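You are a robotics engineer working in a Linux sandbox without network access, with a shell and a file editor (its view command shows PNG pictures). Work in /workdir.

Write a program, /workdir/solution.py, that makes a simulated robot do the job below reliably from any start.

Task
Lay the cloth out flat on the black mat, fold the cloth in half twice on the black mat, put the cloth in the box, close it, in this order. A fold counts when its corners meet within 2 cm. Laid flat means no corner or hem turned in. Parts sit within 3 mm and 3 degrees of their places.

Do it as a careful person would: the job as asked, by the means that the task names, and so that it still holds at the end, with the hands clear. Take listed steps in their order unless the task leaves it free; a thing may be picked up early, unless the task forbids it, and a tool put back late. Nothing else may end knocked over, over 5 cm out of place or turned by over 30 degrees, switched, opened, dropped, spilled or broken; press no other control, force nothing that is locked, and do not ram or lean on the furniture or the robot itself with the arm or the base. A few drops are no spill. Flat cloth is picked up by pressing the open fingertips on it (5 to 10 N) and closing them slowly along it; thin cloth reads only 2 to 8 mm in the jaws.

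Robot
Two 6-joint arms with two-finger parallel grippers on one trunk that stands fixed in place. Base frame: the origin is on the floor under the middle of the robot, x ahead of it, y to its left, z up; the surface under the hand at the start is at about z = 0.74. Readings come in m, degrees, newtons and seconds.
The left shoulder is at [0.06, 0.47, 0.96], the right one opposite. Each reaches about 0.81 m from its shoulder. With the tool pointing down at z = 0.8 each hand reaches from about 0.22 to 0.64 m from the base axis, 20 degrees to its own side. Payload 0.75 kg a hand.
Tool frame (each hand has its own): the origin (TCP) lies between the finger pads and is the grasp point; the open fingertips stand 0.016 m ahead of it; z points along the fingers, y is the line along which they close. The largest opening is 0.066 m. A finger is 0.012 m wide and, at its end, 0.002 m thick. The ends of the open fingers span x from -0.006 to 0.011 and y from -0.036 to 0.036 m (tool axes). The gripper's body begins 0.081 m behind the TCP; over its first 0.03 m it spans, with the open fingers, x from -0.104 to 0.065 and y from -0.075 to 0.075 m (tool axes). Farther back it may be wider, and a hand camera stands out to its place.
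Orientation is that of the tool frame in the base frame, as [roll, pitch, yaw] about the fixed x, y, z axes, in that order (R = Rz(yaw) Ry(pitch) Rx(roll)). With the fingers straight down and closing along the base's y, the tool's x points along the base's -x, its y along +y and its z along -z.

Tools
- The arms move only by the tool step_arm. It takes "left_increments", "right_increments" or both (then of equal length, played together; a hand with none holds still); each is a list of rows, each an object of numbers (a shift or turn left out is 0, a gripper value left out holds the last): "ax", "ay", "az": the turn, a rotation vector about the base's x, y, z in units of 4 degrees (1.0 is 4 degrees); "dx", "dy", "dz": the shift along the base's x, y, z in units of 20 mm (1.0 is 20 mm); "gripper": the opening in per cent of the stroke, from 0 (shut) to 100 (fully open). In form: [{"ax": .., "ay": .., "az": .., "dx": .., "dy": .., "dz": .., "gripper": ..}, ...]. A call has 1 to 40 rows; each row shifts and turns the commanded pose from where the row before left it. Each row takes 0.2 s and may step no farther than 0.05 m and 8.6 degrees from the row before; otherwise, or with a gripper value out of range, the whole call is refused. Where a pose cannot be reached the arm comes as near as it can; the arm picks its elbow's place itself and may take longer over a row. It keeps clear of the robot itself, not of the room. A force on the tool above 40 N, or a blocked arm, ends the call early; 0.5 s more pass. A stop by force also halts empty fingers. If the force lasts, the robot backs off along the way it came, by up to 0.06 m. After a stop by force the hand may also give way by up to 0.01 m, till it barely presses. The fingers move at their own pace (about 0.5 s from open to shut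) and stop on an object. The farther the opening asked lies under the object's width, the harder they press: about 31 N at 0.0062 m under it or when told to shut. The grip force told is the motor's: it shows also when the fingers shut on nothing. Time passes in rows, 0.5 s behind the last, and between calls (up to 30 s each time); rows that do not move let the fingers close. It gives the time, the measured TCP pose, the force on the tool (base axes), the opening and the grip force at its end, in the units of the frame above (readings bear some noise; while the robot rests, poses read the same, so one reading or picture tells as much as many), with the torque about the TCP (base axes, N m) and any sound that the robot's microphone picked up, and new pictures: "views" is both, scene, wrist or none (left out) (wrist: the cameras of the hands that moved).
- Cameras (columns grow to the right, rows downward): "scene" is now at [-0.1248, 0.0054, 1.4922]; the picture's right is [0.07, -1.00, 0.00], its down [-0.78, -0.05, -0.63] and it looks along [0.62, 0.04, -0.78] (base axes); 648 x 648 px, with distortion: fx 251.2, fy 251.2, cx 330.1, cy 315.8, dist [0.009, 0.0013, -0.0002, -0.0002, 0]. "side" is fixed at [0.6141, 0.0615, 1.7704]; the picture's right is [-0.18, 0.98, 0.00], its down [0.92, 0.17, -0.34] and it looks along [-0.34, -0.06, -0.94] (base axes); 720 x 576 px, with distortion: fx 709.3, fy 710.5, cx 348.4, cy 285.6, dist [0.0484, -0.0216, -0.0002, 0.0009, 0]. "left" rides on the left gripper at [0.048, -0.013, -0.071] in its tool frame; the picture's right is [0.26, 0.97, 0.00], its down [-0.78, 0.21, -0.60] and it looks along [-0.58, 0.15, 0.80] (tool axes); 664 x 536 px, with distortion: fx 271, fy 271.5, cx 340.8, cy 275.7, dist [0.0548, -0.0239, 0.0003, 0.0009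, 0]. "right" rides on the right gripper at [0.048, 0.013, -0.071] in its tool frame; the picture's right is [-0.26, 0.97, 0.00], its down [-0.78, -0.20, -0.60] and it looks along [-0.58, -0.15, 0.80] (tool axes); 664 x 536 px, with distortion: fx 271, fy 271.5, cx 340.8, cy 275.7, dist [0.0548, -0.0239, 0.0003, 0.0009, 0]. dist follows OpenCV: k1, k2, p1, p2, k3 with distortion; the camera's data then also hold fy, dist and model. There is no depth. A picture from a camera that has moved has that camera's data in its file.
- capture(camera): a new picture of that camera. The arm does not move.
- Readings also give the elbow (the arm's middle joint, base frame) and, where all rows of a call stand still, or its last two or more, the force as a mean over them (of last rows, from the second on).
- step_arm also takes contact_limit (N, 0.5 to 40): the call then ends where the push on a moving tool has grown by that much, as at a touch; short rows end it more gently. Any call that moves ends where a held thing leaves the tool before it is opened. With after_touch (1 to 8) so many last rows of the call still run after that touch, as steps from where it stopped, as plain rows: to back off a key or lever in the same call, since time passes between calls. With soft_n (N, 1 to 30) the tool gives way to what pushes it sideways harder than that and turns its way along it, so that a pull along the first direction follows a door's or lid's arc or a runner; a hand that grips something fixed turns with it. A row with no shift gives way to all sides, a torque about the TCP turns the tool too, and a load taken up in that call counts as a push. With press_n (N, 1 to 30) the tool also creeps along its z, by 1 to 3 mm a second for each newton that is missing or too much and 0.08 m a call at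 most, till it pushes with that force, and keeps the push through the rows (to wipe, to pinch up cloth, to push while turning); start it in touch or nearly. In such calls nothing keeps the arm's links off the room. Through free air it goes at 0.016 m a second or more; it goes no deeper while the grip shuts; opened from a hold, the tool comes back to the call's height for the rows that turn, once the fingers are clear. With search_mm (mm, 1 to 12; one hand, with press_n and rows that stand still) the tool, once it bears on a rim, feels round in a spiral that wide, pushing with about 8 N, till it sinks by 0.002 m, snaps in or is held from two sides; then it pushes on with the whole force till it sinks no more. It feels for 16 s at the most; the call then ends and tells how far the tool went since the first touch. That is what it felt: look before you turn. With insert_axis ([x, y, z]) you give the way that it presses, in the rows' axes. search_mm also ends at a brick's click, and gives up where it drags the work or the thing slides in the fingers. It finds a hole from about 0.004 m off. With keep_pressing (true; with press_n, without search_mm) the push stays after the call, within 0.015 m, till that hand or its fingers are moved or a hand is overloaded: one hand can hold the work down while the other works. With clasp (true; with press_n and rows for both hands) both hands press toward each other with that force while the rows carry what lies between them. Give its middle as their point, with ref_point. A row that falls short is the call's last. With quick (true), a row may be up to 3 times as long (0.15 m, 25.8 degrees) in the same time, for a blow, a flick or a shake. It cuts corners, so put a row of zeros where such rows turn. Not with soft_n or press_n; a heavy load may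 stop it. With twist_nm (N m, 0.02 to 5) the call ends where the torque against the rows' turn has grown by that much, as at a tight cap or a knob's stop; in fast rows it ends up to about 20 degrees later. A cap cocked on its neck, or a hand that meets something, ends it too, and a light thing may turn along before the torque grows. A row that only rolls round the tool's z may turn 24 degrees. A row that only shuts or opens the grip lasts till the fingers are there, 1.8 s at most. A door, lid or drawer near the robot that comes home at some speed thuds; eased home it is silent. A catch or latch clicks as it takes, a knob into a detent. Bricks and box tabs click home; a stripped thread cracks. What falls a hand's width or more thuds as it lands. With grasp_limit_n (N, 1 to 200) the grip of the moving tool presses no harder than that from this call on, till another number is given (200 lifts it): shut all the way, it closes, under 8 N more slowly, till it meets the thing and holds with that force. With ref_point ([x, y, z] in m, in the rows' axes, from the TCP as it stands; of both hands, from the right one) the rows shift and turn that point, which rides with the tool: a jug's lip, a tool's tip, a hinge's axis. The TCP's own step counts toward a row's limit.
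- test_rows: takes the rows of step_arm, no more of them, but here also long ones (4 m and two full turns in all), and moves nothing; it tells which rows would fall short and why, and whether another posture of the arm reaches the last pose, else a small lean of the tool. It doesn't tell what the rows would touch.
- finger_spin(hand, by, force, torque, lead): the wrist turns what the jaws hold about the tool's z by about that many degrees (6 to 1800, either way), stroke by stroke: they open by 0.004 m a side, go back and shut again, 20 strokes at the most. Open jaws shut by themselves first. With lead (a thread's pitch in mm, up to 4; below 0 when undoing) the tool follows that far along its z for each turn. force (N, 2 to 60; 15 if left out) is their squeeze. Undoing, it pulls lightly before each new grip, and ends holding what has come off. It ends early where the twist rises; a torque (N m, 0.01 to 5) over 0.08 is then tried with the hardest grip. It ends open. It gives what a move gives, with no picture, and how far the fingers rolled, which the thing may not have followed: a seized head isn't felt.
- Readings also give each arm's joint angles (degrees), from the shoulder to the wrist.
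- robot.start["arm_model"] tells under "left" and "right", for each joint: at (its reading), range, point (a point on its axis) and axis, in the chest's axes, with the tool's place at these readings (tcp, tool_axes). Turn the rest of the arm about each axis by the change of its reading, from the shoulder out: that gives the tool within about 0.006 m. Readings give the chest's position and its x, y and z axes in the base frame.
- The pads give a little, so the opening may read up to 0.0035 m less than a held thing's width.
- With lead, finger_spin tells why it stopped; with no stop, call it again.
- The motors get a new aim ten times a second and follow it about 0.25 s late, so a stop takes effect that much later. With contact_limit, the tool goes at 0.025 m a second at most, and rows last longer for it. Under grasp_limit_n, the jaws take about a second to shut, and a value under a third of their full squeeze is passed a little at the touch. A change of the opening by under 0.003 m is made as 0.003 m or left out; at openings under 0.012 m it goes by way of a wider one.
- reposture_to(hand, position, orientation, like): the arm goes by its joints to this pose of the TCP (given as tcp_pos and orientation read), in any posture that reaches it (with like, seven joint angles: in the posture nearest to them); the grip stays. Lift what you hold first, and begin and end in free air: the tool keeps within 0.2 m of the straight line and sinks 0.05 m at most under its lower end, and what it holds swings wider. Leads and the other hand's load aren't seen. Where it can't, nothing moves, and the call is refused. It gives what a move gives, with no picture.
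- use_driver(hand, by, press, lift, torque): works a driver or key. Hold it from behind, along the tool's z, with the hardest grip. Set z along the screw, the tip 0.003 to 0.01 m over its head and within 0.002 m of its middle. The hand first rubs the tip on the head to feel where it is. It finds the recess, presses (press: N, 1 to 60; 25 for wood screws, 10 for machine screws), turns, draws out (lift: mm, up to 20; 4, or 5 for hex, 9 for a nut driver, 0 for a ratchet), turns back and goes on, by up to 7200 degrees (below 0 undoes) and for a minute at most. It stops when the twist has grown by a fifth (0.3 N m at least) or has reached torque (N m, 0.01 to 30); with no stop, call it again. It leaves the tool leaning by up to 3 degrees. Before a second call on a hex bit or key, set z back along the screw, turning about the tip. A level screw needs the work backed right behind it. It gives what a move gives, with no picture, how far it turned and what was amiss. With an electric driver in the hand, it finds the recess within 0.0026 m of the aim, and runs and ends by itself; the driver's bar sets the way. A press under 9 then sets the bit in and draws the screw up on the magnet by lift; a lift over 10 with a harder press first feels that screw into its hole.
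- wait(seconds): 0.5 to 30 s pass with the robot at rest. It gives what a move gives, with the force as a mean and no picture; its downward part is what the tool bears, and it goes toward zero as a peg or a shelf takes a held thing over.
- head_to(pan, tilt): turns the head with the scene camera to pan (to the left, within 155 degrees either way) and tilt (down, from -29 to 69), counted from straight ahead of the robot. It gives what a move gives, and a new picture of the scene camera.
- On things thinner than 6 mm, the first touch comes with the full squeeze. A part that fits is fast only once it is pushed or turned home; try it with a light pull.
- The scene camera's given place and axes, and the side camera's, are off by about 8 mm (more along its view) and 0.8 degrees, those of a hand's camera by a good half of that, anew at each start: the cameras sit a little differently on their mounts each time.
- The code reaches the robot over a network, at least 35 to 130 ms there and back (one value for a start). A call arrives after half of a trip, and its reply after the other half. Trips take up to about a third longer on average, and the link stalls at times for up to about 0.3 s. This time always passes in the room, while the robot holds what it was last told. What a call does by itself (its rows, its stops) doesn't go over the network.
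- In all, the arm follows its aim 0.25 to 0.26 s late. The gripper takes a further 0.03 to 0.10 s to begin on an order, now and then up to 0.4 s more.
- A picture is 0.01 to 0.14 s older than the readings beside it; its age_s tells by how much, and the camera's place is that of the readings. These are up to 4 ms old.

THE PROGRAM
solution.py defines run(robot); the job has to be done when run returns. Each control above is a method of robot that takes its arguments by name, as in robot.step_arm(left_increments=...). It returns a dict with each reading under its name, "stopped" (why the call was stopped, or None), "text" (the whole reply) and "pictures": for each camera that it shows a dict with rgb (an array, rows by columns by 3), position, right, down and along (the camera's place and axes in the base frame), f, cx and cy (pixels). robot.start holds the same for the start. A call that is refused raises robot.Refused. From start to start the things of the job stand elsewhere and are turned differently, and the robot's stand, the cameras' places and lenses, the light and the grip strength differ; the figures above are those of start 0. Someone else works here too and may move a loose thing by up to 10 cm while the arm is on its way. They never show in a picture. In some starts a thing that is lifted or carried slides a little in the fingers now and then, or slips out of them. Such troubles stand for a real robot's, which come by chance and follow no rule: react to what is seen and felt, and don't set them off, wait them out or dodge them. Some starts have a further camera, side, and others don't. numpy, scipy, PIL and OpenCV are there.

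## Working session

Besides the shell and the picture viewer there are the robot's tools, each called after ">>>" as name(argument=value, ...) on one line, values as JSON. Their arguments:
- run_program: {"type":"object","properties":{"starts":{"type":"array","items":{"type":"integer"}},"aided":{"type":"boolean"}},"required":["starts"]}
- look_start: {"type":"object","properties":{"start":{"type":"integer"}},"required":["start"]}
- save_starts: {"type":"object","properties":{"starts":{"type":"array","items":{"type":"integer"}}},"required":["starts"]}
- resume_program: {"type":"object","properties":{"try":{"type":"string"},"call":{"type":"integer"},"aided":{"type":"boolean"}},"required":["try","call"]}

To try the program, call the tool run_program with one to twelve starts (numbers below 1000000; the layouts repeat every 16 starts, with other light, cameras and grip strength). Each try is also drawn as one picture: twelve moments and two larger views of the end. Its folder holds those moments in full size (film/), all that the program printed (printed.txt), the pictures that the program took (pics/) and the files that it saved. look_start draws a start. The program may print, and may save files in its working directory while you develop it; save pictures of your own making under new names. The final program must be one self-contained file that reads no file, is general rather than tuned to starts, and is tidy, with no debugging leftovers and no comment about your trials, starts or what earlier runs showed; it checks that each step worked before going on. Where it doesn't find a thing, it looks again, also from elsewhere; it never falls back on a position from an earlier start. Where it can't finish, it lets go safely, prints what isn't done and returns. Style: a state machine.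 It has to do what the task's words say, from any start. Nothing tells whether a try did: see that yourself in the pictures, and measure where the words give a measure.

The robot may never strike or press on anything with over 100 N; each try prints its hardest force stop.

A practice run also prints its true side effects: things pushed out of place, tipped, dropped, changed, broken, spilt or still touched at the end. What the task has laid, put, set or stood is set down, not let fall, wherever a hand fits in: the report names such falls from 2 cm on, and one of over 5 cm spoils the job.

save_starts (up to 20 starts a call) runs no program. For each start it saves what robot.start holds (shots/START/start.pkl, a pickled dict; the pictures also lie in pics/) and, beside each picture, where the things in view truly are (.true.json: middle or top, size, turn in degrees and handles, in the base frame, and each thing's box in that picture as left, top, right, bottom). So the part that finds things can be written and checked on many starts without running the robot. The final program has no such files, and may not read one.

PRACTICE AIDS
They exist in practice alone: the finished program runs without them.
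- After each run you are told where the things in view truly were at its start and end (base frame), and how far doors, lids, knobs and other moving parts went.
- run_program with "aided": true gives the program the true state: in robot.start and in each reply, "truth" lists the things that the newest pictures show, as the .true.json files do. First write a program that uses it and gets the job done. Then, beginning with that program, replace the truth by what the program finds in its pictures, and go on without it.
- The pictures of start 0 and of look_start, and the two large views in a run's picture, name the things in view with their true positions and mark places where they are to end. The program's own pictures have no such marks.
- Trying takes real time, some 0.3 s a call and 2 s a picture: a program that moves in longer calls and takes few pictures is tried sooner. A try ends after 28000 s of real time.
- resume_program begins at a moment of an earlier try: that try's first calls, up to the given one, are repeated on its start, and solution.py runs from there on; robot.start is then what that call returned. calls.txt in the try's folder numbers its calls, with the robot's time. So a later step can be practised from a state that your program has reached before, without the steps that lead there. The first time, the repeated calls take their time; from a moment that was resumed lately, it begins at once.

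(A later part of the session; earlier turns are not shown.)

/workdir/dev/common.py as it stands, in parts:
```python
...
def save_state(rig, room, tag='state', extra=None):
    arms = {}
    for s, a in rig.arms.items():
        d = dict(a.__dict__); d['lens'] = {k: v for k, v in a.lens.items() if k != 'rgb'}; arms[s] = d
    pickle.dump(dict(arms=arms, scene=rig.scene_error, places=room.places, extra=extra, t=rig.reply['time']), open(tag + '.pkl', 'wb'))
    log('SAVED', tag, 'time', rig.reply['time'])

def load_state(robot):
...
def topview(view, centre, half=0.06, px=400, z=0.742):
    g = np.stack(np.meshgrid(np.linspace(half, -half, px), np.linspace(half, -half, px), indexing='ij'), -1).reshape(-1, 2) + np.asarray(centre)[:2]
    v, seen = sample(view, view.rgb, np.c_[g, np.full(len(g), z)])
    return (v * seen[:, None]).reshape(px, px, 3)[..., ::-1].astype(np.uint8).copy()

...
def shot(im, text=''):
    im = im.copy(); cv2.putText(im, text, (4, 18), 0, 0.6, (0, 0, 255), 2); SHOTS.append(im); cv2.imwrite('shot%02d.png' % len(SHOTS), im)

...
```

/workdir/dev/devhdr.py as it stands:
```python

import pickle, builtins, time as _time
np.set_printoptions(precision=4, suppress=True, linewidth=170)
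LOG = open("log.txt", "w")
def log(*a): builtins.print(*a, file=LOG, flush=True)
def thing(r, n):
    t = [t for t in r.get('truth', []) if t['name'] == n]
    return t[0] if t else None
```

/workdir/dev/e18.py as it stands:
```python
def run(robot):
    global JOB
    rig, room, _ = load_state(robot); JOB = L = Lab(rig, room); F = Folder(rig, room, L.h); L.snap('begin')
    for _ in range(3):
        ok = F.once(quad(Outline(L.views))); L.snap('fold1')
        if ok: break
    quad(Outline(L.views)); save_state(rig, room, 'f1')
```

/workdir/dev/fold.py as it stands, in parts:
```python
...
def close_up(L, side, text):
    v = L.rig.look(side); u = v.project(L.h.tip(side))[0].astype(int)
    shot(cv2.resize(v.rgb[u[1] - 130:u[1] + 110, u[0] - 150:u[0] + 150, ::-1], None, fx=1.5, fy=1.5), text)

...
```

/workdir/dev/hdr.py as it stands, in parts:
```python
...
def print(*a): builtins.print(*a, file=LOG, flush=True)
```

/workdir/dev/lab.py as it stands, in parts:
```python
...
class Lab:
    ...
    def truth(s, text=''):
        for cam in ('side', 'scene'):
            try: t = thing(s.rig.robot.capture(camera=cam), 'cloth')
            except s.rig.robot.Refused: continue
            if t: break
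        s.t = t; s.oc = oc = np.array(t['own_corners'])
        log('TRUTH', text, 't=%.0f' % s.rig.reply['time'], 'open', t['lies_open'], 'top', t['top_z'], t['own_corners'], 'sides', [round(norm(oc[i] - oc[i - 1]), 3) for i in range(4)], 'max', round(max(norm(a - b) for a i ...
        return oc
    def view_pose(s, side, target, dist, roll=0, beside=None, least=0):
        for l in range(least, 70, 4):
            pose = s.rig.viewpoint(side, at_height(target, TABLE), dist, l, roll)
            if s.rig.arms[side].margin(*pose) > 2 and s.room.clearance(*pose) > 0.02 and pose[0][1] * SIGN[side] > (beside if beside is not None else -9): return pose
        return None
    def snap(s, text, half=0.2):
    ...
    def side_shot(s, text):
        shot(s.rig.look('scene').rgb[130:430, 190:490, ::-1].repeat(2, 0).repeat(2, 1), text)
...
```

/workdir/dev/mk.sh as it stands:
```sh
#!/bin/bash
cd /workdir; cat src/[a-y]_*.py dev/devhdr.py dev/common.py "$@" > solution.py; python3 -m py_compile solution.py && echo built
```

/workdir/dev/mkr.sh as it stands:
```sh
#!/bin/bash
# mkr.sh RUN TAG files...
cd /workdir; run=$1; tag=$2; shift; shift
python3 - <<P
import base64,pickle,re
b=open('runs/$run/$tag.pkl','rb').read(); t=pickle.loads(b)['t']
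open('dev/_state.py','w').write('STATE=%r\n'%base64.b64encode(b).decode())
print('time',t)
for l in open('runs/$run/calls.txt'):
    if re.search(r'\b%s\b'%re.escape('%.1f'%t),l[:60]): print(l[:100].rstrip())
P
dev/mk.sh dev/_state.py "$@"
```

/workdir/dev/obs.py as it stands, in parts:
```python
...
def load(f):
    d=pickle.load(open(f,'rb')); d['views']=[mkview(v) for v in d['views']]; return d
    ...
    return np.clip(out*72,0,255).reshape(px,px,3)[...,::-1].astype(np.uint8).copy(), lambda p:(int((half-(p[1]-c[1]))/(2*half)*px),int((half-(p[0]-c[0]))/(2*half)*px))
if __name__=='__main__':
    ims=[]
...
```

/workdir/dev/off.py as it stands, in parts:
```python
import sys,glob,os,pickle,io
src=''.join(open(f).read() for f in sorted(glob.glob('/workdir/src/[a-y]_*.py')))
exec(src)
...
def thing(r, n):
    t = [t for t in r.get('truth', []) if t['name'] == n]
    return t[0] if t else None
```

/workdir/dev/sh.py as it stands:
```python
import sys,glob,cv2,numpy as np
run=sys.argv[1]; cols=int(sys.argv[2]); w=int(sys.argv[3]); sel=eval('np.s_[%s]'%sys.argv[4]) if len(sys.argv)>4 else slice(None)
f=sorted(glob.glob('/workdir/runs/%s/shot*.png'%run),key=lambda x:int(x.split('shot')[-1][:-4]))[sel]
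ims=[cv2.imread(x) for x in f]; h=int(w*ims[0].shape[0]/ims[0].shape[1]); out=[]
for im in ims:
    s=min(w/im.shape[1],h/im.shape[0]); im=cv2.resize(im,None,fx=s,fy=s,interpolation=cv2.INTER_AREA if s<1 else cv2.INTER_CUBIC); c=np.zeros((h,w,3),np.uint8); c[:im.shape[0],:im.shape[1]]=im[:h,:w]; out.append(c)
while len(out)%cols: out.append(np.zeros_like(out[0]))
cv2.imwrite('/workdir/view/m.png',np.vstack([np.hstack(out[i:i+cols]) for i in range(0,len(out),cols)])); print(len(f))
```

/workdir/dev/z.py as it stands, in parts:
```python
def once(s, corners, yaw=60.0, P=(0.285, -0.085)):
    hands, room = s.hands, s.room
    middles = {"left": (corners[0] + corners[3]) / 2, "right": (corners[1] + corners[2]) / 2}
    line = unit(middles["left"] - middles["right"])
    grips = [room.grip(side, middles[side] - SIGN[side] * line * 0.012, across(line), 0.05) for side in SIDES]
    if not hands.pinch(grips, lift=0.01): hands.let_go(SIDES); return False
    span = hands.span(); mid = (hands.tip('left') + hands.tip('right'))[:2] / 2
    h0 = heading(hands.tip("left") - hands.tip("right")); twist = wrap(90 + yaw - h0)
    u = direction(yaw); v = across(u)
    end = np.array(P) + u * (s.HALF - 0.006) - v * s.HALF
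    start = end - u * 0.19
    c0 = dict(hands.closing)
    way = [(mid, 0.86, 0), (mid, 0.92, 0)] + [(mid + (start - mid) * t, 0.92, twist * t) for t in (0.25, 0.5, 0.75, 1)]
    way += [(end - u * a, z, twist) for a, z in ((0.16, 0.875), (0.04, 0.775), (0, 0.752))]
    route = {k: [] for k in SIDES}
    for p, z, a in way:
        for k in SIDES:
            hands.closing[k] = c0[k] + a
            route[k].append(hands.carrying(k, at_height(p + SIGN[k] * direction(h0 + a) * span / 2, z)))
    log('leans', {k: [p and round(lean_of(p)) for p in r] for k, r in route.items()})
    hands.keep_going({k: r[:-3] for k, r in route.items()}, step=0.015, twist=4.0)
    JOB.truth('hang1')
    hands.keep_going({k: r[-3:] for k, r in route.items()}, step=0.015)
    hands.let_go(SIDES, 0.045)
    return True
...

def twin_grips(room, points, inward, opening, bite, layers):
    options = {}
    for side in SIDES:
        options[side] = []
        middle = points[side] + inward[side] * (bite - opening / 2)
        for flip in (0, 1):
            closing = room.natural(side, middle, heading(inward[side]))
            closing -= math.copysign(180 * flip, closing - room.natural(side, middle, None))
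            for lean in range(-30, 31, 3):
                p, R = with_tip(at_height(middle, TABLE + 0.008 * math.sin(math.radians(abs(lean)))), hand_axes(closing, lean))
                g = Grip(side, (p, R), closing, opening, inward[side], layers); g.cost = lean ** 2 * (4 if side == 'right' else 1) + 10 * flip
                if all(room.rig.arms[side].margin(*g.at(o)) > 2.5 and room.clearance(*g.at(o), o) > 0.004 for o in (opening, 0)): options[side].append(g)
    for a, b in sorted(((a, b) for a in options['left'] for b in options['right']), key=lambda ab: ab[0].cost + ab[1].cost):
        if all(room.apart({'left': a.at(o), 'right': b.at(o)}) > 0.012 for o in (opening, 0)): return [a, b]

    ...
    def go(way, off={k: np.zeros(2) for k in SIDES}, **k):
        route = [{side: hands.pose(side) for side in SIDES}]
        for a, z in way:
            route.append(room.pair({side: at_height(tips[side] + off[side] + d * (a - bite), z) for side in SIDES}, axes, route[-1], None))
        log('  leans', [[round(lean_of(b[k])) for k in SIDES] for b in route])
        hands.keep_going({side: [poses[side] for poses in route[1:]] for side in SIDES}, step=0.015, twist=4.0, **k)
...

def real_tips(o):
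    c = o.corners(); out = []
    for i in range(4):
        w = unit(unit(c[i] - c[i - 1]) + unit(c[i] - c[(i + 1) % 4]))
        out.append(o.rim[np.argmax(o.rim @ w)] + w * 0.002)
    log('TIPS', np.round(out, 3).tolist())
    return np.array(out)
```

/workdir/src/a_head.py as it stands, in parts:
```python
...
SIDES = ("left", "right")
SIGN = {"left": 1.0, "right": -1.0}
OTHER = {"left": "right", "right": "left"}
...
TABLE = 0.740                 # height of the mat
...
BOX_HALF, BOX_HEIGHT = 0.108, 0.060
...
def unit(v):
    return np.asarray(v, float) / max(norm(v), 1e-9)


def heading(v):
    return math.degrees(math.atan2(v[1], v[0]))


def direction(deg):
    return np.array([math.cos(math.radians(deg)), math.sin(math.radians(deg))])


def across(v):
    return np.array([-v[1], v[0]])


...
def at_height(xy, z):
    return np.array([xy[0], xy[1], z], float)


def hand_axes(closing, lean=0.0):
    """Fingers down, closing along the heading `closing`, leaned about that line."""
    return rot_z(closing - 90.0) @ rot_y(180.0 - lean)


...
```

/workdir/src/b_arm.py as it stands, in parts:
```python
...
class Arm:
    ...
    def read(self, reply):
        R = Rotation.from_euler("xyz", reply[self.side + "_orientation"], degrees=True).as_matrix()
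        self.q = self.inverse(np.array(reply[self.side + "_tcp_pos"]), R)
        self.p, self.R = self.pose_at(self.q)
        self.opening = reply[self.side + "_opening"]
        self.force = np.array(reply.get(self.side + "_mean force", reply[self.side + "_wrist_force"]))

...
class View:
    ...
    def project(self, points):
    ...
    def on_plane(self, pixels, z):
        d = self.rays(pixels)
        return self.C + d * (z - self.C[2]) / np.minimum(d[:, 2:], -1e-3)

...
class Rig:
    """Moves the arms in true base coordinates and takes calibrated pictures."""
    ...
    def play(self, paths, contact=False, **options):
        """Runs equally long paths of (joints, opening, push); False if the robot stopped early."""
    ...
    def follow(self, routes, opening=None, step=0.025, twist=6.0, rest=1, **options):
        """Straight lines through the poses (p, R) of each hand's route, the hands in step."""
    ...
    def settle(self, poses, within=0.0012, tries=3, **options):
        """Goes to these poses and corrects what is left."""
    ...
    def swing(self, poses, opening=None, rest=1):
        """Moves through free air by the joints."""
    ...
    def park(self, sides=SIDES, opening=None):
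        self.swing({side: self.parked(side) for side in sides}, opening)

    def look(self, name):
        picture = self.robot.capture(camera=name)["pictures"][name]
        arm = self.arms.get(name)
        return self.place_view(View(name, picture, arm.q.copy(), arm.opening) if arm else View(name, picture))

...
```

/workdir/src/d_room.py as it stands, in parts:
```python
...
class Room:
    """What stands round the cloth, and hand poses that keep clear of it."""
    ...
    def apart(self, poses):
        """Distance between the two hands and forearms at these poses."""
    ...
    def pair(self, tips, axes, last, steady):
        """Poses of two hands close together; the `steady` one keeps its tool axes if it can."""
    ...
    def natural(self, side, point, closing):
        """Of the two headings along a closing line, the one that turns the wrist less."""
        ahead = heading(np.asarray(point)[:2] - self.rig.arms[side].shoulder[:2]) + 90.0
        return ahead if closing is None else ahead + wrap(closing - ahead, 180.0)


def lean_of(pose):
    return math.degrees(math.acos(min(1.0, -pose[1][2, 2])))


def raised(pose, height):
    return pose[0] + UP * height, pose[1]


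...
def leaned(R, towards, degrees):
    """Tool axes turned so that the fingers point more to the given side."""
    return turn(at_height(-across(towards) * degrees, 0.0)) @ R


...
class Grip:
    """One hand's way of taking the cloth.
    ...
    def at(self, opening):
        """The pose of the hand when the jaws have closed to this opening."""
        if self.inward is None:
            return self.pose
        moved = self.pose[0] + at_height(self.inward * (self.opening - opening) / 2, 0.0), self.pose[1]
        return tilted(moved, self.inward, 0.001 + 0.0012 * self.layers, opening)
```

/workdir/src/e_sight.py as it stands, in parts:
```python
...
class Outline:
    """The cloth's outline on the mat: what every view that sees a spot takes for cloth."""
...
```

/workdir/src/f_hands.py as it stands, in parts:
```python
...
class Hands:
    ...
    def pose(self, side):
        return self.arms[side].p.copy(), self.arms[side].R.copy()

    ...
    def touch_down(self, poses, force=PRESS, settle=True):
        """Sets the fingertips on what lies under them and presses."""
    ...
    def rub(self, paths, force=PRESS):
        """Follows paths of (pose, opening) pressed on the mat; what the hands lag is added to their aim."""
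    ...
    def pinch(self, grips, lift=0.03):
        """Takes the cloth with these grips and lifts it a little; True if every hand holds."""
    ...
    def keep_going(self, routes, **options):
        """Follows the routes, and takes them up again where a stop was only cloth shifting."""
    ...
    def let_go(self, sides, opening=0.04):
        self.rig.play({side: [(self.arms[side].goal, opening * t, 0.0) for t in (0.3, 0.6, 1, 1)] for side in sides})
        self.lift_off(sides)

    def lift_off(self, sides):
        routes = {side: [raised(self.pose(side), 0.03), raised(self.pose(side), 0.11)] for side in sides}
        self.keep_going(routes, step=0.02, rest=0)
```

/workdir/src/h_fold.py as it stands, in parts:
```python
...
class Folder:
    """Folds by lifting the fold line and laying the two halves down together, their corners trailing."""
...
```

View /workdir/view/m.png

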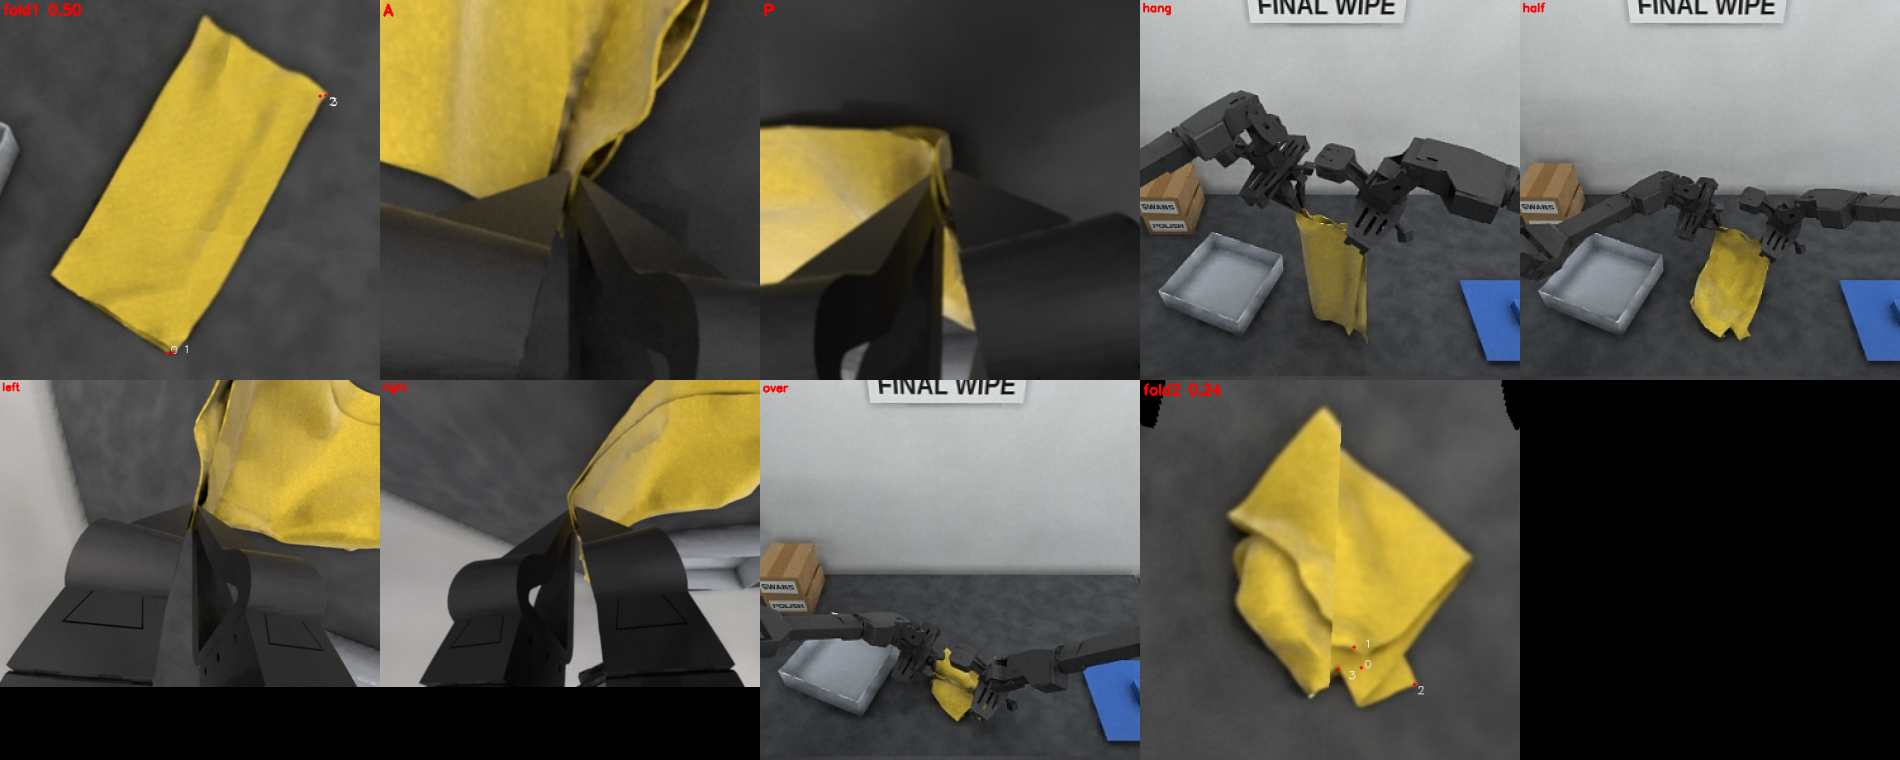

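```bash
cd /workdir && sed -n 285,334p runs/032_start7/calls.txt | cut -c1-150
```

```text
285 483.6 s wait
286 486.8 s step_arm
287 486.9 s capture
288 490.1 s step_arm
289 490.1 s capture
290 490.2 s capture
291 492.1 s step_arm
292 492.2 s capture
293 492.3 s capture
294 495.5 s step_arm
295 496.2 s step_arm
296 497.9 s step_arm
297 498.8 s step_arm
298 500.2 s step_arm
299 501.1 s step_arm
300 502.1 s step_arm
301 503.4 s step_arm
302 504.9 s step_arm
303 506.2 s step_arm
304 507.3 s step_arm
305 509.0 s step_arm
306 509.0 s capture
307 509.1 s capture
308 509.2 s capture
309 515.5 s step_arm
310 515.6 s capture
311 515.6 s capture
312 520.5 s step_arm
313 520.5 s capture
314 520.6 s capture
315 520.7 s capture
316 520.8 s capture
317 520.9 s capture
318 524.8 s step_arm
319 524.8 s capture
320 524.9 s capture
321 525.9 s step_arm
322 526.8 s step_arm
323 527.8 s step_arm
324 528.7 s step_arm
325 529.7 s step_arm
326 531.0 s step_arm
327 532.4 s step_arm
328 533.4 s step_arm
329 535.1 s step_arm
330 538.5 s step_arm
331 538.5 s capture
332 541.5 s step_arm
333 541.6 s capture
334 541.6 s capture
```

```bash
cd /workdir && cat > dev/t_reach.py <<'E'
import pickle,sys,glob
src=''.join(open(f).read() for f in sorted(glob.glob('/workdir/src/[a-y]_*.py')))
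exec(src); exec(open('/workdir/dev/devhdr.py').read().replace('open("log.txt", "w")','sys.stdout'))
def rig_of(n):
    class R: start=pickle.load(open('/workdir/shots/%d/start.pkl'%n,'rb'))
    rig=Rig(R); return rig,Room(rig)
if __name__=='__main__':
    rig,room=rig_of(7)
    print('right hand, free lean: x=0.555')
    for z in (0.92,0.875,0.80,0.752):
        print(z,[(y,(lambda p:p and round(lean_of(p)))(room.pose('right',np.array([0.555,y,z]),180.,level=False))) for y in (-0.04,0,0.02,0.04,0.06,0.08,0.10,0.12)])
    print('left level pinch at far end')
    for x in (0.53,0.545,0.56):
      for cl in (0,15,30,45,90):
        print(x,cl,[(y,(lambda p:p and round(lean_of(p)))(room.pose('left',np.array([x,y,0.74]),cl,0.045))) for y in (0,0.02,0.04,0.06,0.08)])
    print([rig_of(n)[0].arms['left'].shoulder.round(3).tolist() for n in range(16)])
E
python3 dev/t_reach.py; python3 - <<'E'
import json,glob,numpy as np
for n in range(16):
    t=json.load(open(glob.glob('/workdir/shots/%d/pics/*scene.true.json'%n)[0]))
    t=t if isinstance(t,list) else t['things']
    for k in t:
        if k['name'] in('black mat','cloth box'): print(n,{a:b for a,b in k.items() if a in('name','centre','top','middle','size','turn','yaw','turned')},end=' ')
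    print()
E
```

```text
right hand, free lean: x=0.555
0.92 [(-0.04, 21), (0, 30), (0.02, 33), (0.04, 36), (0.06, 42), (0.08, 45), (0.1, 51), (0.12, 57)]
0.875 [(-0.04, 18), (0, 27), (0.02, 30), (0.04, 33), (0.06, 39), (0.08, 45), (0.1, 51), (0.12, 57)]
0.8 [(-0.04, 18), (0, 27), (0.02, 30), (0.04, 36), (0.06, 42), (0.08, 48), (0.1, None), (0.12, None)]
0.752 [(-0.04, 21), (0, 30), (0.02, 36), (0.04, 42), (0.06, None), (0.08, None), (0.1, None), (0.12, None)]
left level pinch at far end
0.53 0 [(0, None), (0.02, 39), (0.04, 27), (0.06, 21), (0.08, 15)]
0.53 15 [(0, 30), (0.02, 24), (0.04, 21), (0.06, 15), (0.08, 12)]
0.53 30 [(0, 27), (0.02, 21), (0.04, 18), (0.06, 15), (0.08, 9)]
0.53 45 [(0, 24), (0.02, 21), (0.04, 18), (0.06, 12), (0.08, 9)]
0.53 90 [(0, None), (0.02, 33), (0.04, 24), (0.06, 18), (0.08, 12)]
0.545 0 [(0, None), (0.02, None), (0.04, 39), (0.06, 30), (0.08, 21)]
0.545 15 [(0, 39), (0.02, 30), (0.04, 24), (0.06, 21), (0.08, 15)]
0.545 30 [(0, 30), (0.02, 27), (0.04, 21), (0.06, 18), (0.08, 12)]
0.545 45 [(0, 30), (0.02, 24), (0.04, 21), (0.06, 15), (0.08, 12)]
0.545 90 [(0, None), (0.02, 45), (0.04, 30), (0.06, 21), (0.08, 15)]
0.56 0 [(0, None), (0.02, None), (0.04, None), (0.06, None), (0.08, 30)]
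0.56 15 [(0, None), (0.02, 39), (0.04, 30), (0.06, 24), (0.08, 21)]
0.56 30 [(0, 36), (0.02, 30), (0.04, 24), (0.06, 21), (0.08, 18)]
0.56 45 [(0, 33), (0.02, 27), (0.04, 24), (0.06, 21), (0.08, 15)]
0.56 90 [(0, None), (0.02, None), (0.04, 36), (0.06, 27), (0.08, 21)]
[[0.06, 0.47, 0.96], [0.06, 0.47, 0.96], [0.06, 0.47, 0.96], [0.06, 0.47, 0.96], [0.06, 0.47, 0.96], [0.06, 0.47, 0.96], [0.06, 0.47, 0.96], [0.06, 0.47, 0.96], [0.06, 0.47, 0.96], [0.06, 0.47, 0.96], [0.06, 0.47, 0.96], [0.06, 0.47, 0.96], [0.06, 0.47, 0.96], [0.06, 0.47, 0.96], [0.06, 0.47, 0.96], [0.06, 0.47, 0.96]]
0 {'name': 'cloth box', 'centre': [0.416, 0.294, 0.77], 'size': [0.216, 0.216, 0.06], 'yaw': -4.0} 
1 {'name': 'black mat', 'top': [0.483, 0.03, 0.74], 'size': [1.24, 0.68], 'yaw': -90.0} 1 {'name': 'cloth box', 'centre': [0.466, 0.338, 0.77], 'size': [0.216, 0.216, 0.06], 'yaw': 126.0} 
2 {'name': 'black mat', 'top': [0.483, -0.02, 0.74], 'size': [1.24, 0.68], 'yaw': -90.0} 2 {'name': 'cloth box', 'centre': [0.41, 0.277, 0.77], 'size': [0.216, 0.216, 0.06], 'yaw': -42.0} 
3 {'name': 'black mat', 'top': [0.533, -0.02, 0.74], 'size': [1.24, 0.68], 'yaw': -90.0} 3 {'name': 'cloth box', 'centre': [0.421, 0.308, 0.77], 'size': [0.216, 0.216, 0.06], 'yaw': -88.0} 
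4 {'name': 'black mat', 'top': [0.483, 0.03, 0.74], 'size': [1.24, 0.68], 'yaw': -90.0} 4 {'name': 'cloth box', 'centre': [0.463, 0.39, 0.77], 'size': [0.216, 0.216, 0.06], 'yaw': -78.0} 
5 {'name': 'black mat', 'top': [0.533, 0.03, 0.74], 'size': [1.24, 0.68], 'yaw': -90.0} 5 {'name': 'cloth box', 'centre': [0.509, 0.263, 0.77], 'size': [0.216, 0.216, 0.06], 'yaw': 47.0} 
6 {'name': 'black mat', 'top': [0.533, -0.02, 0.74], 'size': [1.24, 0.68], 'yaw': -90.0} 6 {'name': 'cloth box', 'centre': [0.395, 0.281, 0.77], 'size': [0.216, 0.216, 0.06], 'yaw': 45.0} 
7 {'name': 'black mat', 'top': [0.483, -0.02, 0.74], 'size': [1.24, 0.68], 'yaw': -90.0} 7 {'name': 'cloth box', 'centre': [0.452, 0.231, 0.77], 'size': [0.216, 0.216, 0.06], 'yaw': 157.0} 
8 {'name': 'black mat', 'top': [0.533, -0.02, 0.74], 'size': [1.24, 0.68], 'yaw': -90.0} 8 {'name': 'cloth box', 'centre': [0.467, 0.376, 0.77], 'size': [0.216, 0.216, 0.06], 'yaw': -169.0} 
9 {'name': 'black mat', 'top': [0.583, -0.02, 0.74], 'size': [1.24, 0.68], 'yaw': -90.0} 9 {'name': 'cloth box', 'centre': [0.535, 0.232, 0.77], 'size': [0.216, 0.216, 0.06], 'yaw': -21.0} 
10 {'name': 'black mat', 'top': [0.583, 0.03, 0.74], 'size': [1.24, 0.68], 'yaw': -90.0} 10 {'name': 'cloth box', 'centre': [0.569, 0.252, 0.77], 'size': [0.216, 0.216, 0.06], 'yaw': 179.0} 
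11 {'name': 'black mat', 'top': [0.483, -0.02, 0.74], 'size': [1.24, 0.68], 'yaw': -90.0} 11 {'name': 'cloth box', 'centre': [0.379, 0.293, 0.77], 'size': [0.216, 0.216, 0.06], 'yaw': 126.0} 
12 {'name': 'black mat', 'top': [0.583, -0.02, 0.74], 'size': [1.24, 0.68], 'yaw': -90.0} 12 {'name': 'cloth box', 'centre': [0.458, 0.263, 0.77], 'size': [0.216, 0.216, 0.06], 'yaw': 119.0} 
13 {'name': 'black mat', 'top': [0.533, -0.02, 0.74], 'size': [1.24, 0.68], 'yaw': -90.0} 13 {'name': 'cloth box', 'centre': [0.517, 0.269, 0.77], 'size': [0.216, 0.216, 0.06], 'yaw': -167.0} 
14 {'name': 'black mat', 'top': [0.483, -0.02, 0.74], 'size': [1.24, 0.68], 'yaw': -90.0} 14 {'name': 'cloth box', 'centre': [0.548, 0.22, 0.77], 'size': [0.216, 0.216, 0.06], 'yaw': -100.0} 
15 {'name': 'black mat', 'top': [0.533, -0.02, 0.74], 'size': [1.24, 0.68], 'yaw': -90.0} 15 {'name': 'cloth box', 'centre': [0.533, 0.288, 0.77], 'size': [0.216, 0.216, 0.06], 'yaw': -71.0} 
```

```bash
cd /workdir && cp dev/z.py old/z1.py && python3 - <<'E'
s=open('dev/z.py').read()
s=s.replace("yaw=60.0, P=(0.285, -0.085)","yaw=90.0, P=(0.255, 0.068)")
s=s.replace("u = direction(yaw); v = across(u)\n    end = np.array(P) + u * (s.HALF - 0.006) - v * s.HALF\n    start = end - u * 0.19","u = -direction(yaw); v = across(u)\n    end = np.array(P) + u * (s.HALF - 0.006) + v * s.HALF\n    start = end - u * 0.175")
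s=s.replace("((0.16, 0.875), (0.04, 0.775), (0, 0.752))","((0.155, 0.875), (0.04, 0.775), (0, 0.752))")
s=s.replace("    log('leans'","    log('apart', [round(room.apart({'left': a, 'right': b}), 3) for a, b in zip(route['left'], route['right']) if a and b])\n    log('leans'")
open('dev/z.py','w').write(s)
E
dev/mkr.sh 026_start7 flat dev/lab.py dev/z.py dev/e18.py
```

```text
time 427.9
251 427.9 s step_arm
built
```

>>> resume_program(try="026_start7", call=253, aided=true)

```text
start 7: the program ran to its end; ended at 482 s after 34 calls; force stops 0; side effects: none; picture: runs/033_start7/film.png
truly, at the start (base frame, m): cloth middle [0.44, -0.002, 0.765], its own corners [[0.339, 0.046, 0.741], [0.424, -0.017, 0.741], [0.452, -0.08, 0.758], [0.436, 0.087, 0.741]], 22% lying open; black mat top [0.483, -0.02, 0.74], turned -90.0 degrees; box top [0.452, 0.231, 0.744], turned 157.0 degrees; cloth box middle [0.452, 0.231, 0.77], turned 157.0 degrees; box lid middle [0.443, -0.403, 0.759], turned -180.0 degrees
truly, at the end (base frame, m): cloth middle [0.412, -0.018, 0.743], its own corners [[0.253, 0.045, 0.757], [0.254, 0.042, 0.751], [0.569, 0.057, 0.747], [0.56, 0.057, 0.756]], 52% lying open; black mat top [0.483, -0.02, 0.74], turned -90.0 degrees; box top [0.452, 0.231, 0.744], turned 157.0 degrees; cloth box middle [0.452, 0.231, 0.77], turned 157.0 degrees; box lid middle [0.358, -0.471, 0.759], turned -180.0 degrees
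```

```bash
cd /workdir && dev/lg runs/033_start7/log.txt; python3 dev/sh.py 033_start7 3 440; tail -4 runs/033_start7/calls.txt | cut -c1-80
```

```text
TRUTH begin t=432 open 1.0 top 0.755 [[0.583, 0.026, 0.749], [0.288, 0.015, 0.741], [0.281, -0.295, 0.741], [0.591, -0.28, 0.754]] sides [0.306, 0.295, 0.31, 0.311] max 0.441
QUAD [[0.27, 0.018], [0.281, -0.296], [0.596, -0.288], [0.587, 0.029]] [0.317, 0.314, 0.314, 0.317]
 rub {'left': [-1.3, -2.0, 0.2, 0.0247, 12], 'right': [-0.6, -0.2, -3.4, 0.0254, 5]}
 rub {'left': [-0.8, -0.9, 0.2, 0.0022, 10], 'right': [-0.2, -0.0, -3.5, 0.0024, 5]}
 rub {'left': [-0.8, -0.9, 0.1, 0.0022, 12], 'right': [-0.1, -0.0, -3.5, 0.0024, 4]}
 PINCH {'left': (0.0022, 3), 'right': (0.0024, 0)}
apart [(0.079), (0.087), (0.079), (0.078), (0.054), (0.012), (0.017), (0.046), (0.053)]
leans {'left': [0, 6, 0, 0, 0, 0, 0, 0, 3], 'right': [0, 0, 0, 3, 24, 48, 42, 18, 15]}
TRUTH hang1 t=464 open 0.12 top 0.941 [[0.265, 0.106, 0.787], [0.268, 0.091, 0.791], [0.578, 0.085, 0.792], [0.57, 0.102, 0.795]] sides [0.305, 0.016, 0.31, 0.019] max 0.314
TRUTH fold1 t=478 open 0.52 top 0.757 [[0.253, 0.045, 0.757], [0.254, 0.042, 0.751], [0.569, 0.057, 0.747], [0.56, 0.057, 0.756]] sides [0.307, 0.007, 0.315, 0.013] max 0.316
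QUAD [[0.248, 0.054], [0.26, -0.105], [0.572, -0.095], [0.572, 0.062]] [0.325, 0.16, 0.312, 0.157]
SAVED f1 time 482.4
2
284 480.8 s capture
285 482.4 s step_arm
286 482.4 s capture
287 482.5 s capture
```

```bash
cd /workdir && python3 - <<'E'
s=open('dev/z.py').read()
a=s.index('def twin_grips'); b=s.index('def real_tips')
s=s[:a]+'''
def lean_grip(room, side, point, inward, opening, bite, layers, least=0):
    middle = point + inward * (bite - opening / 2)
    closing = room.natural(side, middle, heading(inward))
    pose = room.pose(side, at_height(middle, TABLE), closing, opening, least=least)
    pose = room.pose(side, at_height(middle + unit(pose[1][:2, 2]) * min(1, lean_of(pose) / 10) * 0.005, TABLE), closing, opening, least=least)
    return Grip(side, pose, closing, opening, inward, layers)

def twice(s, c, bite=0.035, release='pressed', skew=30, pitch=0):
    hands, room, rig = s.hands, s.room, s.rig
    d = unit(c[0] + c[1] - c[2] - c[3]); e = unit(c[3] - c[2])
    inward = {'left': direction(heading(d) + skew), 'right': direction(heading(d) - skew)}
    src = {'left': c[3], 'right': c[2]}; dst = {'left': c[0], 'right': c[1]}
    grips = [lean_grip(room, k, src[k] - e * SIGN[k] * 0.009, inward[k], bite + 0.012, bite, 2) for k in SIDES]
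    log('grips', [(round(g.closing), round(lean_of(g.pose))) for g in grips], room.apart({g.side: g.at(0) for g in grips}))
    if not hands.pinch(grips, lift=0.01): hands.let_go(SIDES); return False
    JOB.close_up('left', 'P'); JOB.close_up('right', 'A'); JOB.truth('held')
    H = {k: src[k] - e * SIGN[k] * 0.009 + inward[k] * bite for k in SIDES}
    mirror = lambda v: v - 2 * d * (v @ d)
    G = {k: dst[k] + mirror(H[k] - src[k]) for k in SIDES}
    out = {k: -mirror(inward[k]) for k in SIDES}
    closing = {g.side: g.closing for g in grips}
    route = [{side: hands.pose(side) for side in SIDES}]
    for t, z in ((0.12, 0.04), (0.33, 0.085), (0.5, 0.10), (0.7, 0.085), (0.88, 0.05), (1, 0.018)):
        axes = {k: leaned(hand_axes(closing[k] - SIGN[k] * 2 * skew * t), -d, pitch * t) for k in SIDES}
        route.append(room.pair({k: at_height(H[k] + (G[k] - H[k]) * t, TABLE + z) for k in SIDES}, axes, route[-1], 'left'))
    log('  leans', [[round(lean_of(b[k])) for k in SIDES] for b in route])
    hands.keep_going({side: [poses[side] for poses in route[1:4]] for side in SIDES}, step=0.012, twist=4.0); JOB.truth('apex'); JOB.side_shot('apex')
    hands.keep_going({side: [poses[side] for poses in route[4:]] for side in SIDES}, step=0.012, twist=4.0)
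    rig.settle(route[-1]); JOB.truth('over'); JOB.close_up('left', 'P'); JOB.close_up('right', 'A')
    if release == 'pressed':
        land = {k: raised(route[-1][k], -0.012) for k in SIDES}
        hands.touch_down(land, 3.0, settle=False)
        opens = np.linspace(0, 0.04, 9)
        hands.rub({k: [((land[k][0] + at_height(out[k] * o / 2, 0), land[k][1]), o) for o in opens] for k in SIDES}, 3.0)
        JOB.truth('open'); JOB.close_up('left', 'P'); JOB.close_up('right', 'A')
        hands.lift_off(SIDES)
    else:
        hands.let_go(SIDES, 0.03)
    return True
Folder.twice = twice

'''+s[b:]
open('dev/z.py','w').write(s)
s=open('dev/lab.py').read()
s+='''
def _near(s, p, text, side='left'):
    s.rig.park([OTHER[side]]); pose = s.view_pose(side, p, 0.2); s.rig.swing({side: pose}, rest=2); v = s.rig.look(side)
    im = topview(v, p, 0.06, 480, 0.746)
    for i, q in enumerate(s.oc):
        u = v.on_plane(v.project(q), 0.746)[0][:2]; x = (int((0.06 - (u[1] - p[1])) * 4000), int((0.06 - (u[0] - p[0])) * 4000))
        cv2.circle(im, x, 2, (0, 0, 255), -1); cv2.putText(im, str(i), (x[0] + 4, x[1]), 0, 0.5, (255, 255, 255), 1)
    shot(im, text)
Lab.near = _near
'''
open('dev/lab.py','w').write(s)
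E
cat > dev/e19.py <<'E'
def run(robot):
    global JOB
    rig, room, _ = load_state(robot); JOB = L = Lab(rig, room); F = Folder(rig, room, L.h); L.snap('fold1')
    for _ in range(2):
        c = real_tips(Outline(L.views, 0.004))
        ok = F.twice(c); L.snap('fold2', 0.14)
        if ok: break
    L.near(c[0], 'P4'); rig.park(); save_state(rig, room, 'f2')
E
dev/mkr.sh 033_start7 f1 dev/lab.py dev/z.py dev/e19.py
```

```text
time 482.4
285 482.4 s step_arm
286 482.4 s capture
built
```

>>> resume_program(try="033_start7", call=287, aided=true)

```text
start 7: the program crashed; ended at 491 s after 9 calls; force stops 0; side effects: none; picture: runs/034_start7/film.png
truly, at the start (base frame, m): cloth middle [0.44, -0.002, 0.765], its own corners [[0.339, 0.046, 0.741], [0.424, -0.017, 0.741], [0.452, -0.08, 0.758], [0.436, 0.087, 0.741]], 22% lying open; black mat top [0.483, -0.02, 0.74], turned -90.0 degrees; box top [0.452, 0.231, 0.744], turned 157.0 degrees; cloth box middle [0.452, 0.231, 0.77], turned 157.0 degrees; box lid middle [0.443, -0.403, 0.759], turned -180.0 degrees
truly, at the end (base frame, m): cloth middle [0.412, -0.018, 0.743], its own corners [[0.253, 0.045, 0.757], [0.254, 0.042, 0.751], [0.569, 0.057, 0.747], [0.56, 0.057, 0.756]], 52% lying open; black mat top [0.483, -0.02, 0.74], turned -90.0 degrees; box top [0.452, 0.231, 0.744], turned 157.0 degrees; cloth box middle [0.452, 0.231, 0.77], turned 157.0 degrees; box lid middle [0.358, -0.471, 0.759], turned -180.0 degrees
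Traceback (most recent call last):
  File "solution.py", line 1461, in run
    ok = F.twice(c); L.snap('fold2', 0.14)
  File "solution.py", line 1420, in twice
    grips = [lean_grip(room, k, src[k] - e * SIGN[k] * 0.009, inward[k], bite + 0.012, bite, 2) for k in SIDES]
             ~~~~~~~~~^^^^^^^^^^^^^^^^^^^^^^^^^^^^^^^^^^^^^^^^^^^^^^^^^^^^^^^^^^^^^^^^^^^^^^^^^
  File "solution.py", line 1412, in lean_grip
    pose = room.pose(side, at_height(middle + unit(pose[1][:2, 2]) * min(1, lean_of(pose) / 10) * 0.005, TABLE), closing, opening, least=least)
                                                   ~~~~^^^
TypeError: 'NoneType' object is not subscriptable
```

```bash
cd /workdir && dev/lg runs/034_start7/log.txt; python3 dev/sh.py 034_start7 5 380; tail -3 runs/034_start7/calls.txt | cut -c1-80
```

```text
TRUTH fold1 t=486 open 0.52 top 0.757 [[0.253, 0.045, 0.757], [0.254, 0.042, 0.751], [0.569, 0.057, 0.747], [0.56, 0.057, 0.756]] sides [0.307, 0.007, 0.315, 0.013] max 0.316
TIPS [[0.253, 0.041], [0.262, -0.106], [0.574, -0.097], [0.57, 0.057]]
1
294 490.9 s step_arm
295 490.9 s capture
296 491.0 s capture
```

```bash
cd /workdir && cat >> dev/z.py <<'E'

def slide_box(rig, room, goal):
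    box = room.places['box']; way = np.asarray(goal) - box[:2]; a = rig.arms['left']
    u = max((direction(box[2] + 90 * k) for k in range(4)), key=lambda u: u @ way)
    closing = room.natural('left', box[:2] + u * 0.1055, heading(u))
    ends = [room.pose('left', at_height(p + u * 0.1055, TABLE + BOX_HEIGHT - 0.022), closing, 0.035, without=('box',)) for p in (box[:2], np.asarray(goal))]
    log('box grip', [e and lean_of(e) for e in ends])
    rig.swing({'left': raised(ends[0], 0.08)}, 0.035); rig.go({'left': raised(ends[0], 0.035)}); rig.settle({'left': ends[0]})
    rig.play({'left': [(a.goal, 0.0, 0.0)] * 4}); log('box held', a.opening, rig.reply['left_grip_force'], a.force)
    put = (ends[0][0] + at_height(way, 0), ends[0][1])
    rig.follow({'left': [raised(ends[0], 0.003), raised(put, 0.003)]}, step=0.015, contact=True); log('slid', a.opening, (a.p - put[0]) * 1000, a.force, rig.stopped)
    rig.go({'left': put}, contact=True); rig.play({'left': [(a.goal, 0.03, 0.0)] * 4}, contact=True); rig.go({'left': raised(put, 0.08)})
    room.places['box'] = np.r_[goal, box[2]]
    log('box truth', thing(rig.robot.capture(camera='scene'), 'cloth box'))
E
python3 - <<'E'
s=open('/workdir/dev/z.py').read()
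s=s.replace("yaw=90.0, P=(0.255, 0.068)","yaw=-90.0, P=(0.255, 0.125)")
s=s.replace("u = -direction(yaw); v = across(u)\n    end = np.array(P) + u * (s.HALF - 0.006) + v * s.HALF","u = direction(yaw); v = across(u)\n    end = np.array(P) + u * (s.HALF - 0.006) + v * s.HALF")
open('/workdir/dev/z.py','w').write(s)
s=open('/workdir/dev/e18.py').read()
s=s.replace("F = Folder(rig, room, L.h); L.snap('begin')","F = Folder(rig, room, L.h); slide_box(rig, room, (0.41, 0.39)); L.snap('begin'); save_state(rig, room, 'flat')")
open('/workdir/dev/e18.py','w').write(s)
E
dev/mkr.sh 026_start7 flat dev/lab.py dev/z.py dev/e18.py
```

```text
time 427.9
251 427.9 s step_arm
built
```

>>> resume_program(try="026_start7", call=253, aided=true)

```text
start 7: the program ran to its end; ended at 505 s after 43 calls; force stops 0; side effects: none; picture: runs/035_start7/film.png
truly, at the start (base frame, m): cloth middle [0.44, -0.002, 0.765], its own corners [[0.339, 0.046, 0.741], [0.424, -0.017, 0.741], [0.452, -0.08, 0.758], [0.436, 0.087, 0.741]], 22% lying open; black mat top [0.483, -0.02, 0.74], turned -90.0 degrees; box top [0.452, 0.231, 0.744], turned 157.0 degrees; cloth box middle [0.452, 0.231, 0.77], turned 157.0 degrees; box lid middle [0.443, -0.403, 0.759], turned -180.0 degrees
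truly, at the end (base frame, m): cloth middle [0.415, 0.036, 0.743], its own corners [[0.577, 0.092, 0.741], [0.571, 0.107, 0.741], [0.258, 0.115, 0.746], [0.262, 0.114, 0.741]], 50% lying open; black mat top [0.483, -0.02, 0.74], turned -90.0 degrees; box top [0.41, 0.386, 0.744], turned 158.0 degrees; cloth box middle [0.41, 0.386, 0.77], turned 158.0 degrees; box lid middle [0.358, -0.471, 0.759], turned -180.0 degrees
```

```bash
cd /workdir && dev/lg runs/035_start7/log.txt; python3 dev/sh.py 035_start7 3 440; tail -4 runs/035_start7/calls.txt | cut -c1-80
```

```text
box grip [0.0, 0.0]
box held 0.0026 32.9 [1.43 0.54 5.02]
slid 0.0026 [-1.6895 -2.17 -0.7613] [ 6.6 -1.2 -5. ] None
box truth {'name': 'cloth box', 'centre': [0.41, 0.386, 0.77], 'size': [0.216, 0.216, 0.06], 'yaw': 158.0, 'tilt': 0, 'foot_top_z': [0.74, 0.8]}
TRUTH begin t=446 open 1.0 top 0.755 [[0.583, 0.026, 0.749], [0.288, 0.015, 0.741], [0.281, -0.295, 0.741], [0.591, -0.28, 0.754]] sides [0.306, 0.295, 0.31, 0.311] max 0.441
SAVED flat time 451.8
QUAD [[0.27, 0.017], [0.282, -0.297], [0.596, -0.287], [0.587, 0.029]] [0.317, 0.315, 0.314, 0.316]
 rub {'left': [-1.0, 0.0, 0.3, 0.0242, 15], 'right': [-0.4, 1.1, -3.5, 0.0228, 5]}
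 rub {'left': [1.8, -1.4, -0.1, 0.0022, 6], 'right': [1.6, 0.8, -3.3, 0.0029, 6]}
 rub {'left': [1.3, -1.0, 0.2, 0.0022, 16], 'right': [1.2, 0.8, -3.1, 0.0029, 16]}
 PINCH {'left': (0.0022, 3), 'right': (0.0029, 0)}
apart [(0.082), (0.09), (0.084), (0.081), (0.075), (0.083), (0.078), (0.035), (0.021)]
leans {'left': [0, 6, 3, 3, 6, 6, 6, 27, 39], 'right': [0, 0, 0, 0, 0, 21, 12, 0, 0]}
TRUTH hang1 t=482 open 0.11 top 0.948 [[0.579, 0.121, 0.799], [0.574, 0.136, 0.796], [0.267, 0.172, 0.778], [0.274, 0.14, 0.777]] sides [0.306, 0.016, 0.31, 0.033] max 0.317
TRUTH fold1 t=500 open 0.5 top 0.759 [[0.577, 0.092, 0.741], [0.571, 0.107, 0.741], [0.258, 0.115, 0.746], [0.262, 0.114, 0.741]] sides [0.316, 0.016, 0.313, 0.006] max 0.32
QUAD [[0.259, 0.112], [0.255, -0.04], [0.575, -0.04], [0.581, 0.117]] [0.322, 0.152, 0.32, 0.157]
SAVED f1 time 505.0
2
293 503.4 s capture
294 505.0 s step_arm
295 505.0 s capture
296 505.1 s capture
```

```bash
cd /workdir && sed -i 's/start = end - u \* 0.175/start = end - u * 0.215/; s/((0.155, 0.875), (0.04, 0.775), (0, 0.752))/((0.19, 0.875), (0.06, 0.785), (0, 0.755))/' dev/z.py; dev/mkr.sh 035_start7 f1 dev/lab.py dev/z.py dev/e19.py
```

```text
time 505.0
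294 505.0 s step_arm
295 505.0 s capture
built
```

>>> resume_program(try="035_start7", call=296, aided=true)

```text
start 7: the program ran to its end; ended at 567 s after 51 calls; force stops 0; side effects: none; picture: runs/036_start7/film.png
truly, at the start (base frame, m): cloth middle [0.44, -0.002, 0.765], its own corners [[0.339, 0.046, 0.741], [0.424, -0.017, 0.741], [0.452, -0.08, 0.758], [0.436, 0.087, 0.741]], 22% lying open; black mat top [0.483, -0.02, 0.74], turned -90.0 degrees; box top [0.452, 0.231, 0.744], turned 157.0 degrees; cloth box middle [0.452, 0.231, 0.77], turned 157.0 degrees; box lid middle [0.443, -0.403, 0.759], turned -180.0 degrees
truly, at the end (base frame, m): cloth middle [0.344, 0.034, 0.746], its own corners [[0.427, 0.017, 0.744], [0.279, 0.093, 0.76], [0.26, 0.115, 0.745], [0.262, 0.113, 0.741]], 27% lying open; black mat top [0.483, -0.02, 0.74], turned -90.0 degrees; box top [0.41, 0.386, 0.744], turned 158.0 degrees; cloth box middle [0.41, 0.386, 0.77], turned 158.0 degrees; box lid middle [0.358, -0.471, 0.759], turned -180.0 degrees; swabs carton middle [0.723, 0.433, 0.845], turned -92.0 degrees
```

```bash
cd /workdir && dev/lg runs/036_start7/log.txt; python3 dev/sh.py 036_start7 5 380; tail -3 runs/036_start7/calls.txt | cut -c1-80
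```

```text
TRUTH fold1 t=509 open 0.5 top 0.759 [[0.577, 0.092, 0.741], [0.571, 0.107, 0.741], [0.258, 0.115, 0.746], [0.262, 0.114, 0.741]] sides [0.316, 0.016, 0.313, 0.006] max 0.32
TIPS [[0.258, 0.114], [0.255, -0.043], [0.58, -0.042], [0.575, 0.103]]
grips [(29, 18), (149, 36)] 0.0
 rub {'left': [-2.9, -4.7, 1.2, 0.0238, 8], 'right': [-7.1, 7.8, -2.0, 0.0238, 10]}
 rub {'left': [-4.8, -5.4, -0.4, 0.0019, 5], 'right': [-5.8, 6.9, -3.6, 0.0017, 7]}
 rub {'left': [-1.4, -3.1, -0.4, 0.0019, 5], 'right': [-2.1, 2.8, -3.1, 0.0017, 8]}
 PINCH {'left': (0.0019, 18), 'right': (0.0017, 36)}
TRUTH held t=529 open 0.48 top 0.766 [[0.573, 0.09, 0.741], [0.543, 0.081, 0.752], [0.266, 0.119, 0.748], [0.263, 0.113, 0.741]] sides [0.311, 0.033, 0.28, 0.01] max 0.311
 leans [[21, 38], [20, 55], [12, 55], [20, 42], [30, 42], [20, 55], [12, 55]]
TRUTH apex t=534 open 0.37 top 0.857 [[0.518, 0.021, 0.741], [0.417, 0.091, 0.842], [0.265, 0.119, 0.747], [0.263, 0.113, 0.741]] sides [0.271, 0.159, 0.181, 0.009] max 0.271
TRUTH over t=540 open 0.27 top 0.774 [[0.432, 0.016, 0.747], [0.292, 0.095, 0.76], [0.263, 0.117, 0.748], [0.263, 0.113, 0.741]] sides [0.195, 0.161, 0.038, 0.008] max 0.197
 rub {'left': [0.6, -3.7, -3.8, 0.0202, -4], 'right': [-0.9, 1.0, -4.0, 0.0197, -1]}
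 rub {'left': [0.6, -0.4, -3.4, 0.0403, -2], 'right': [-1.0, 0.4, -3.9, 0.0401, 0]}
 rub {'left': [-0.1, -0.2, -3.5, 0.0403, 1], 'right': [0.2, 0.5, -4.1, 0.0384, -1]}
TRUTH open t=548 open 0.27 top 0.772 [[0.427, 0.017, 0.744], [0.28, 0.093, 0.76], [0.26, 0.115, 0.746], [0.262, 0.113, 0.741]] sides [0.191, 0.166, 0.033, 0.006] max 0.194
TRUTH fold2 t=555 open 0.27 top 0.77 [[0.427, 0.017, 0.744], [0.279, 0.093, 0.76], [0.26, 0.115, 0.745], [0.262, 0.113, 0.741]] sides [0.191, 0.167, 0.033, 0.005] max 0.194
SAVED f2 time 567.2
10
345 563.9 s step_arm
346 564.0 s capture
347 567.2 s step_arm
```

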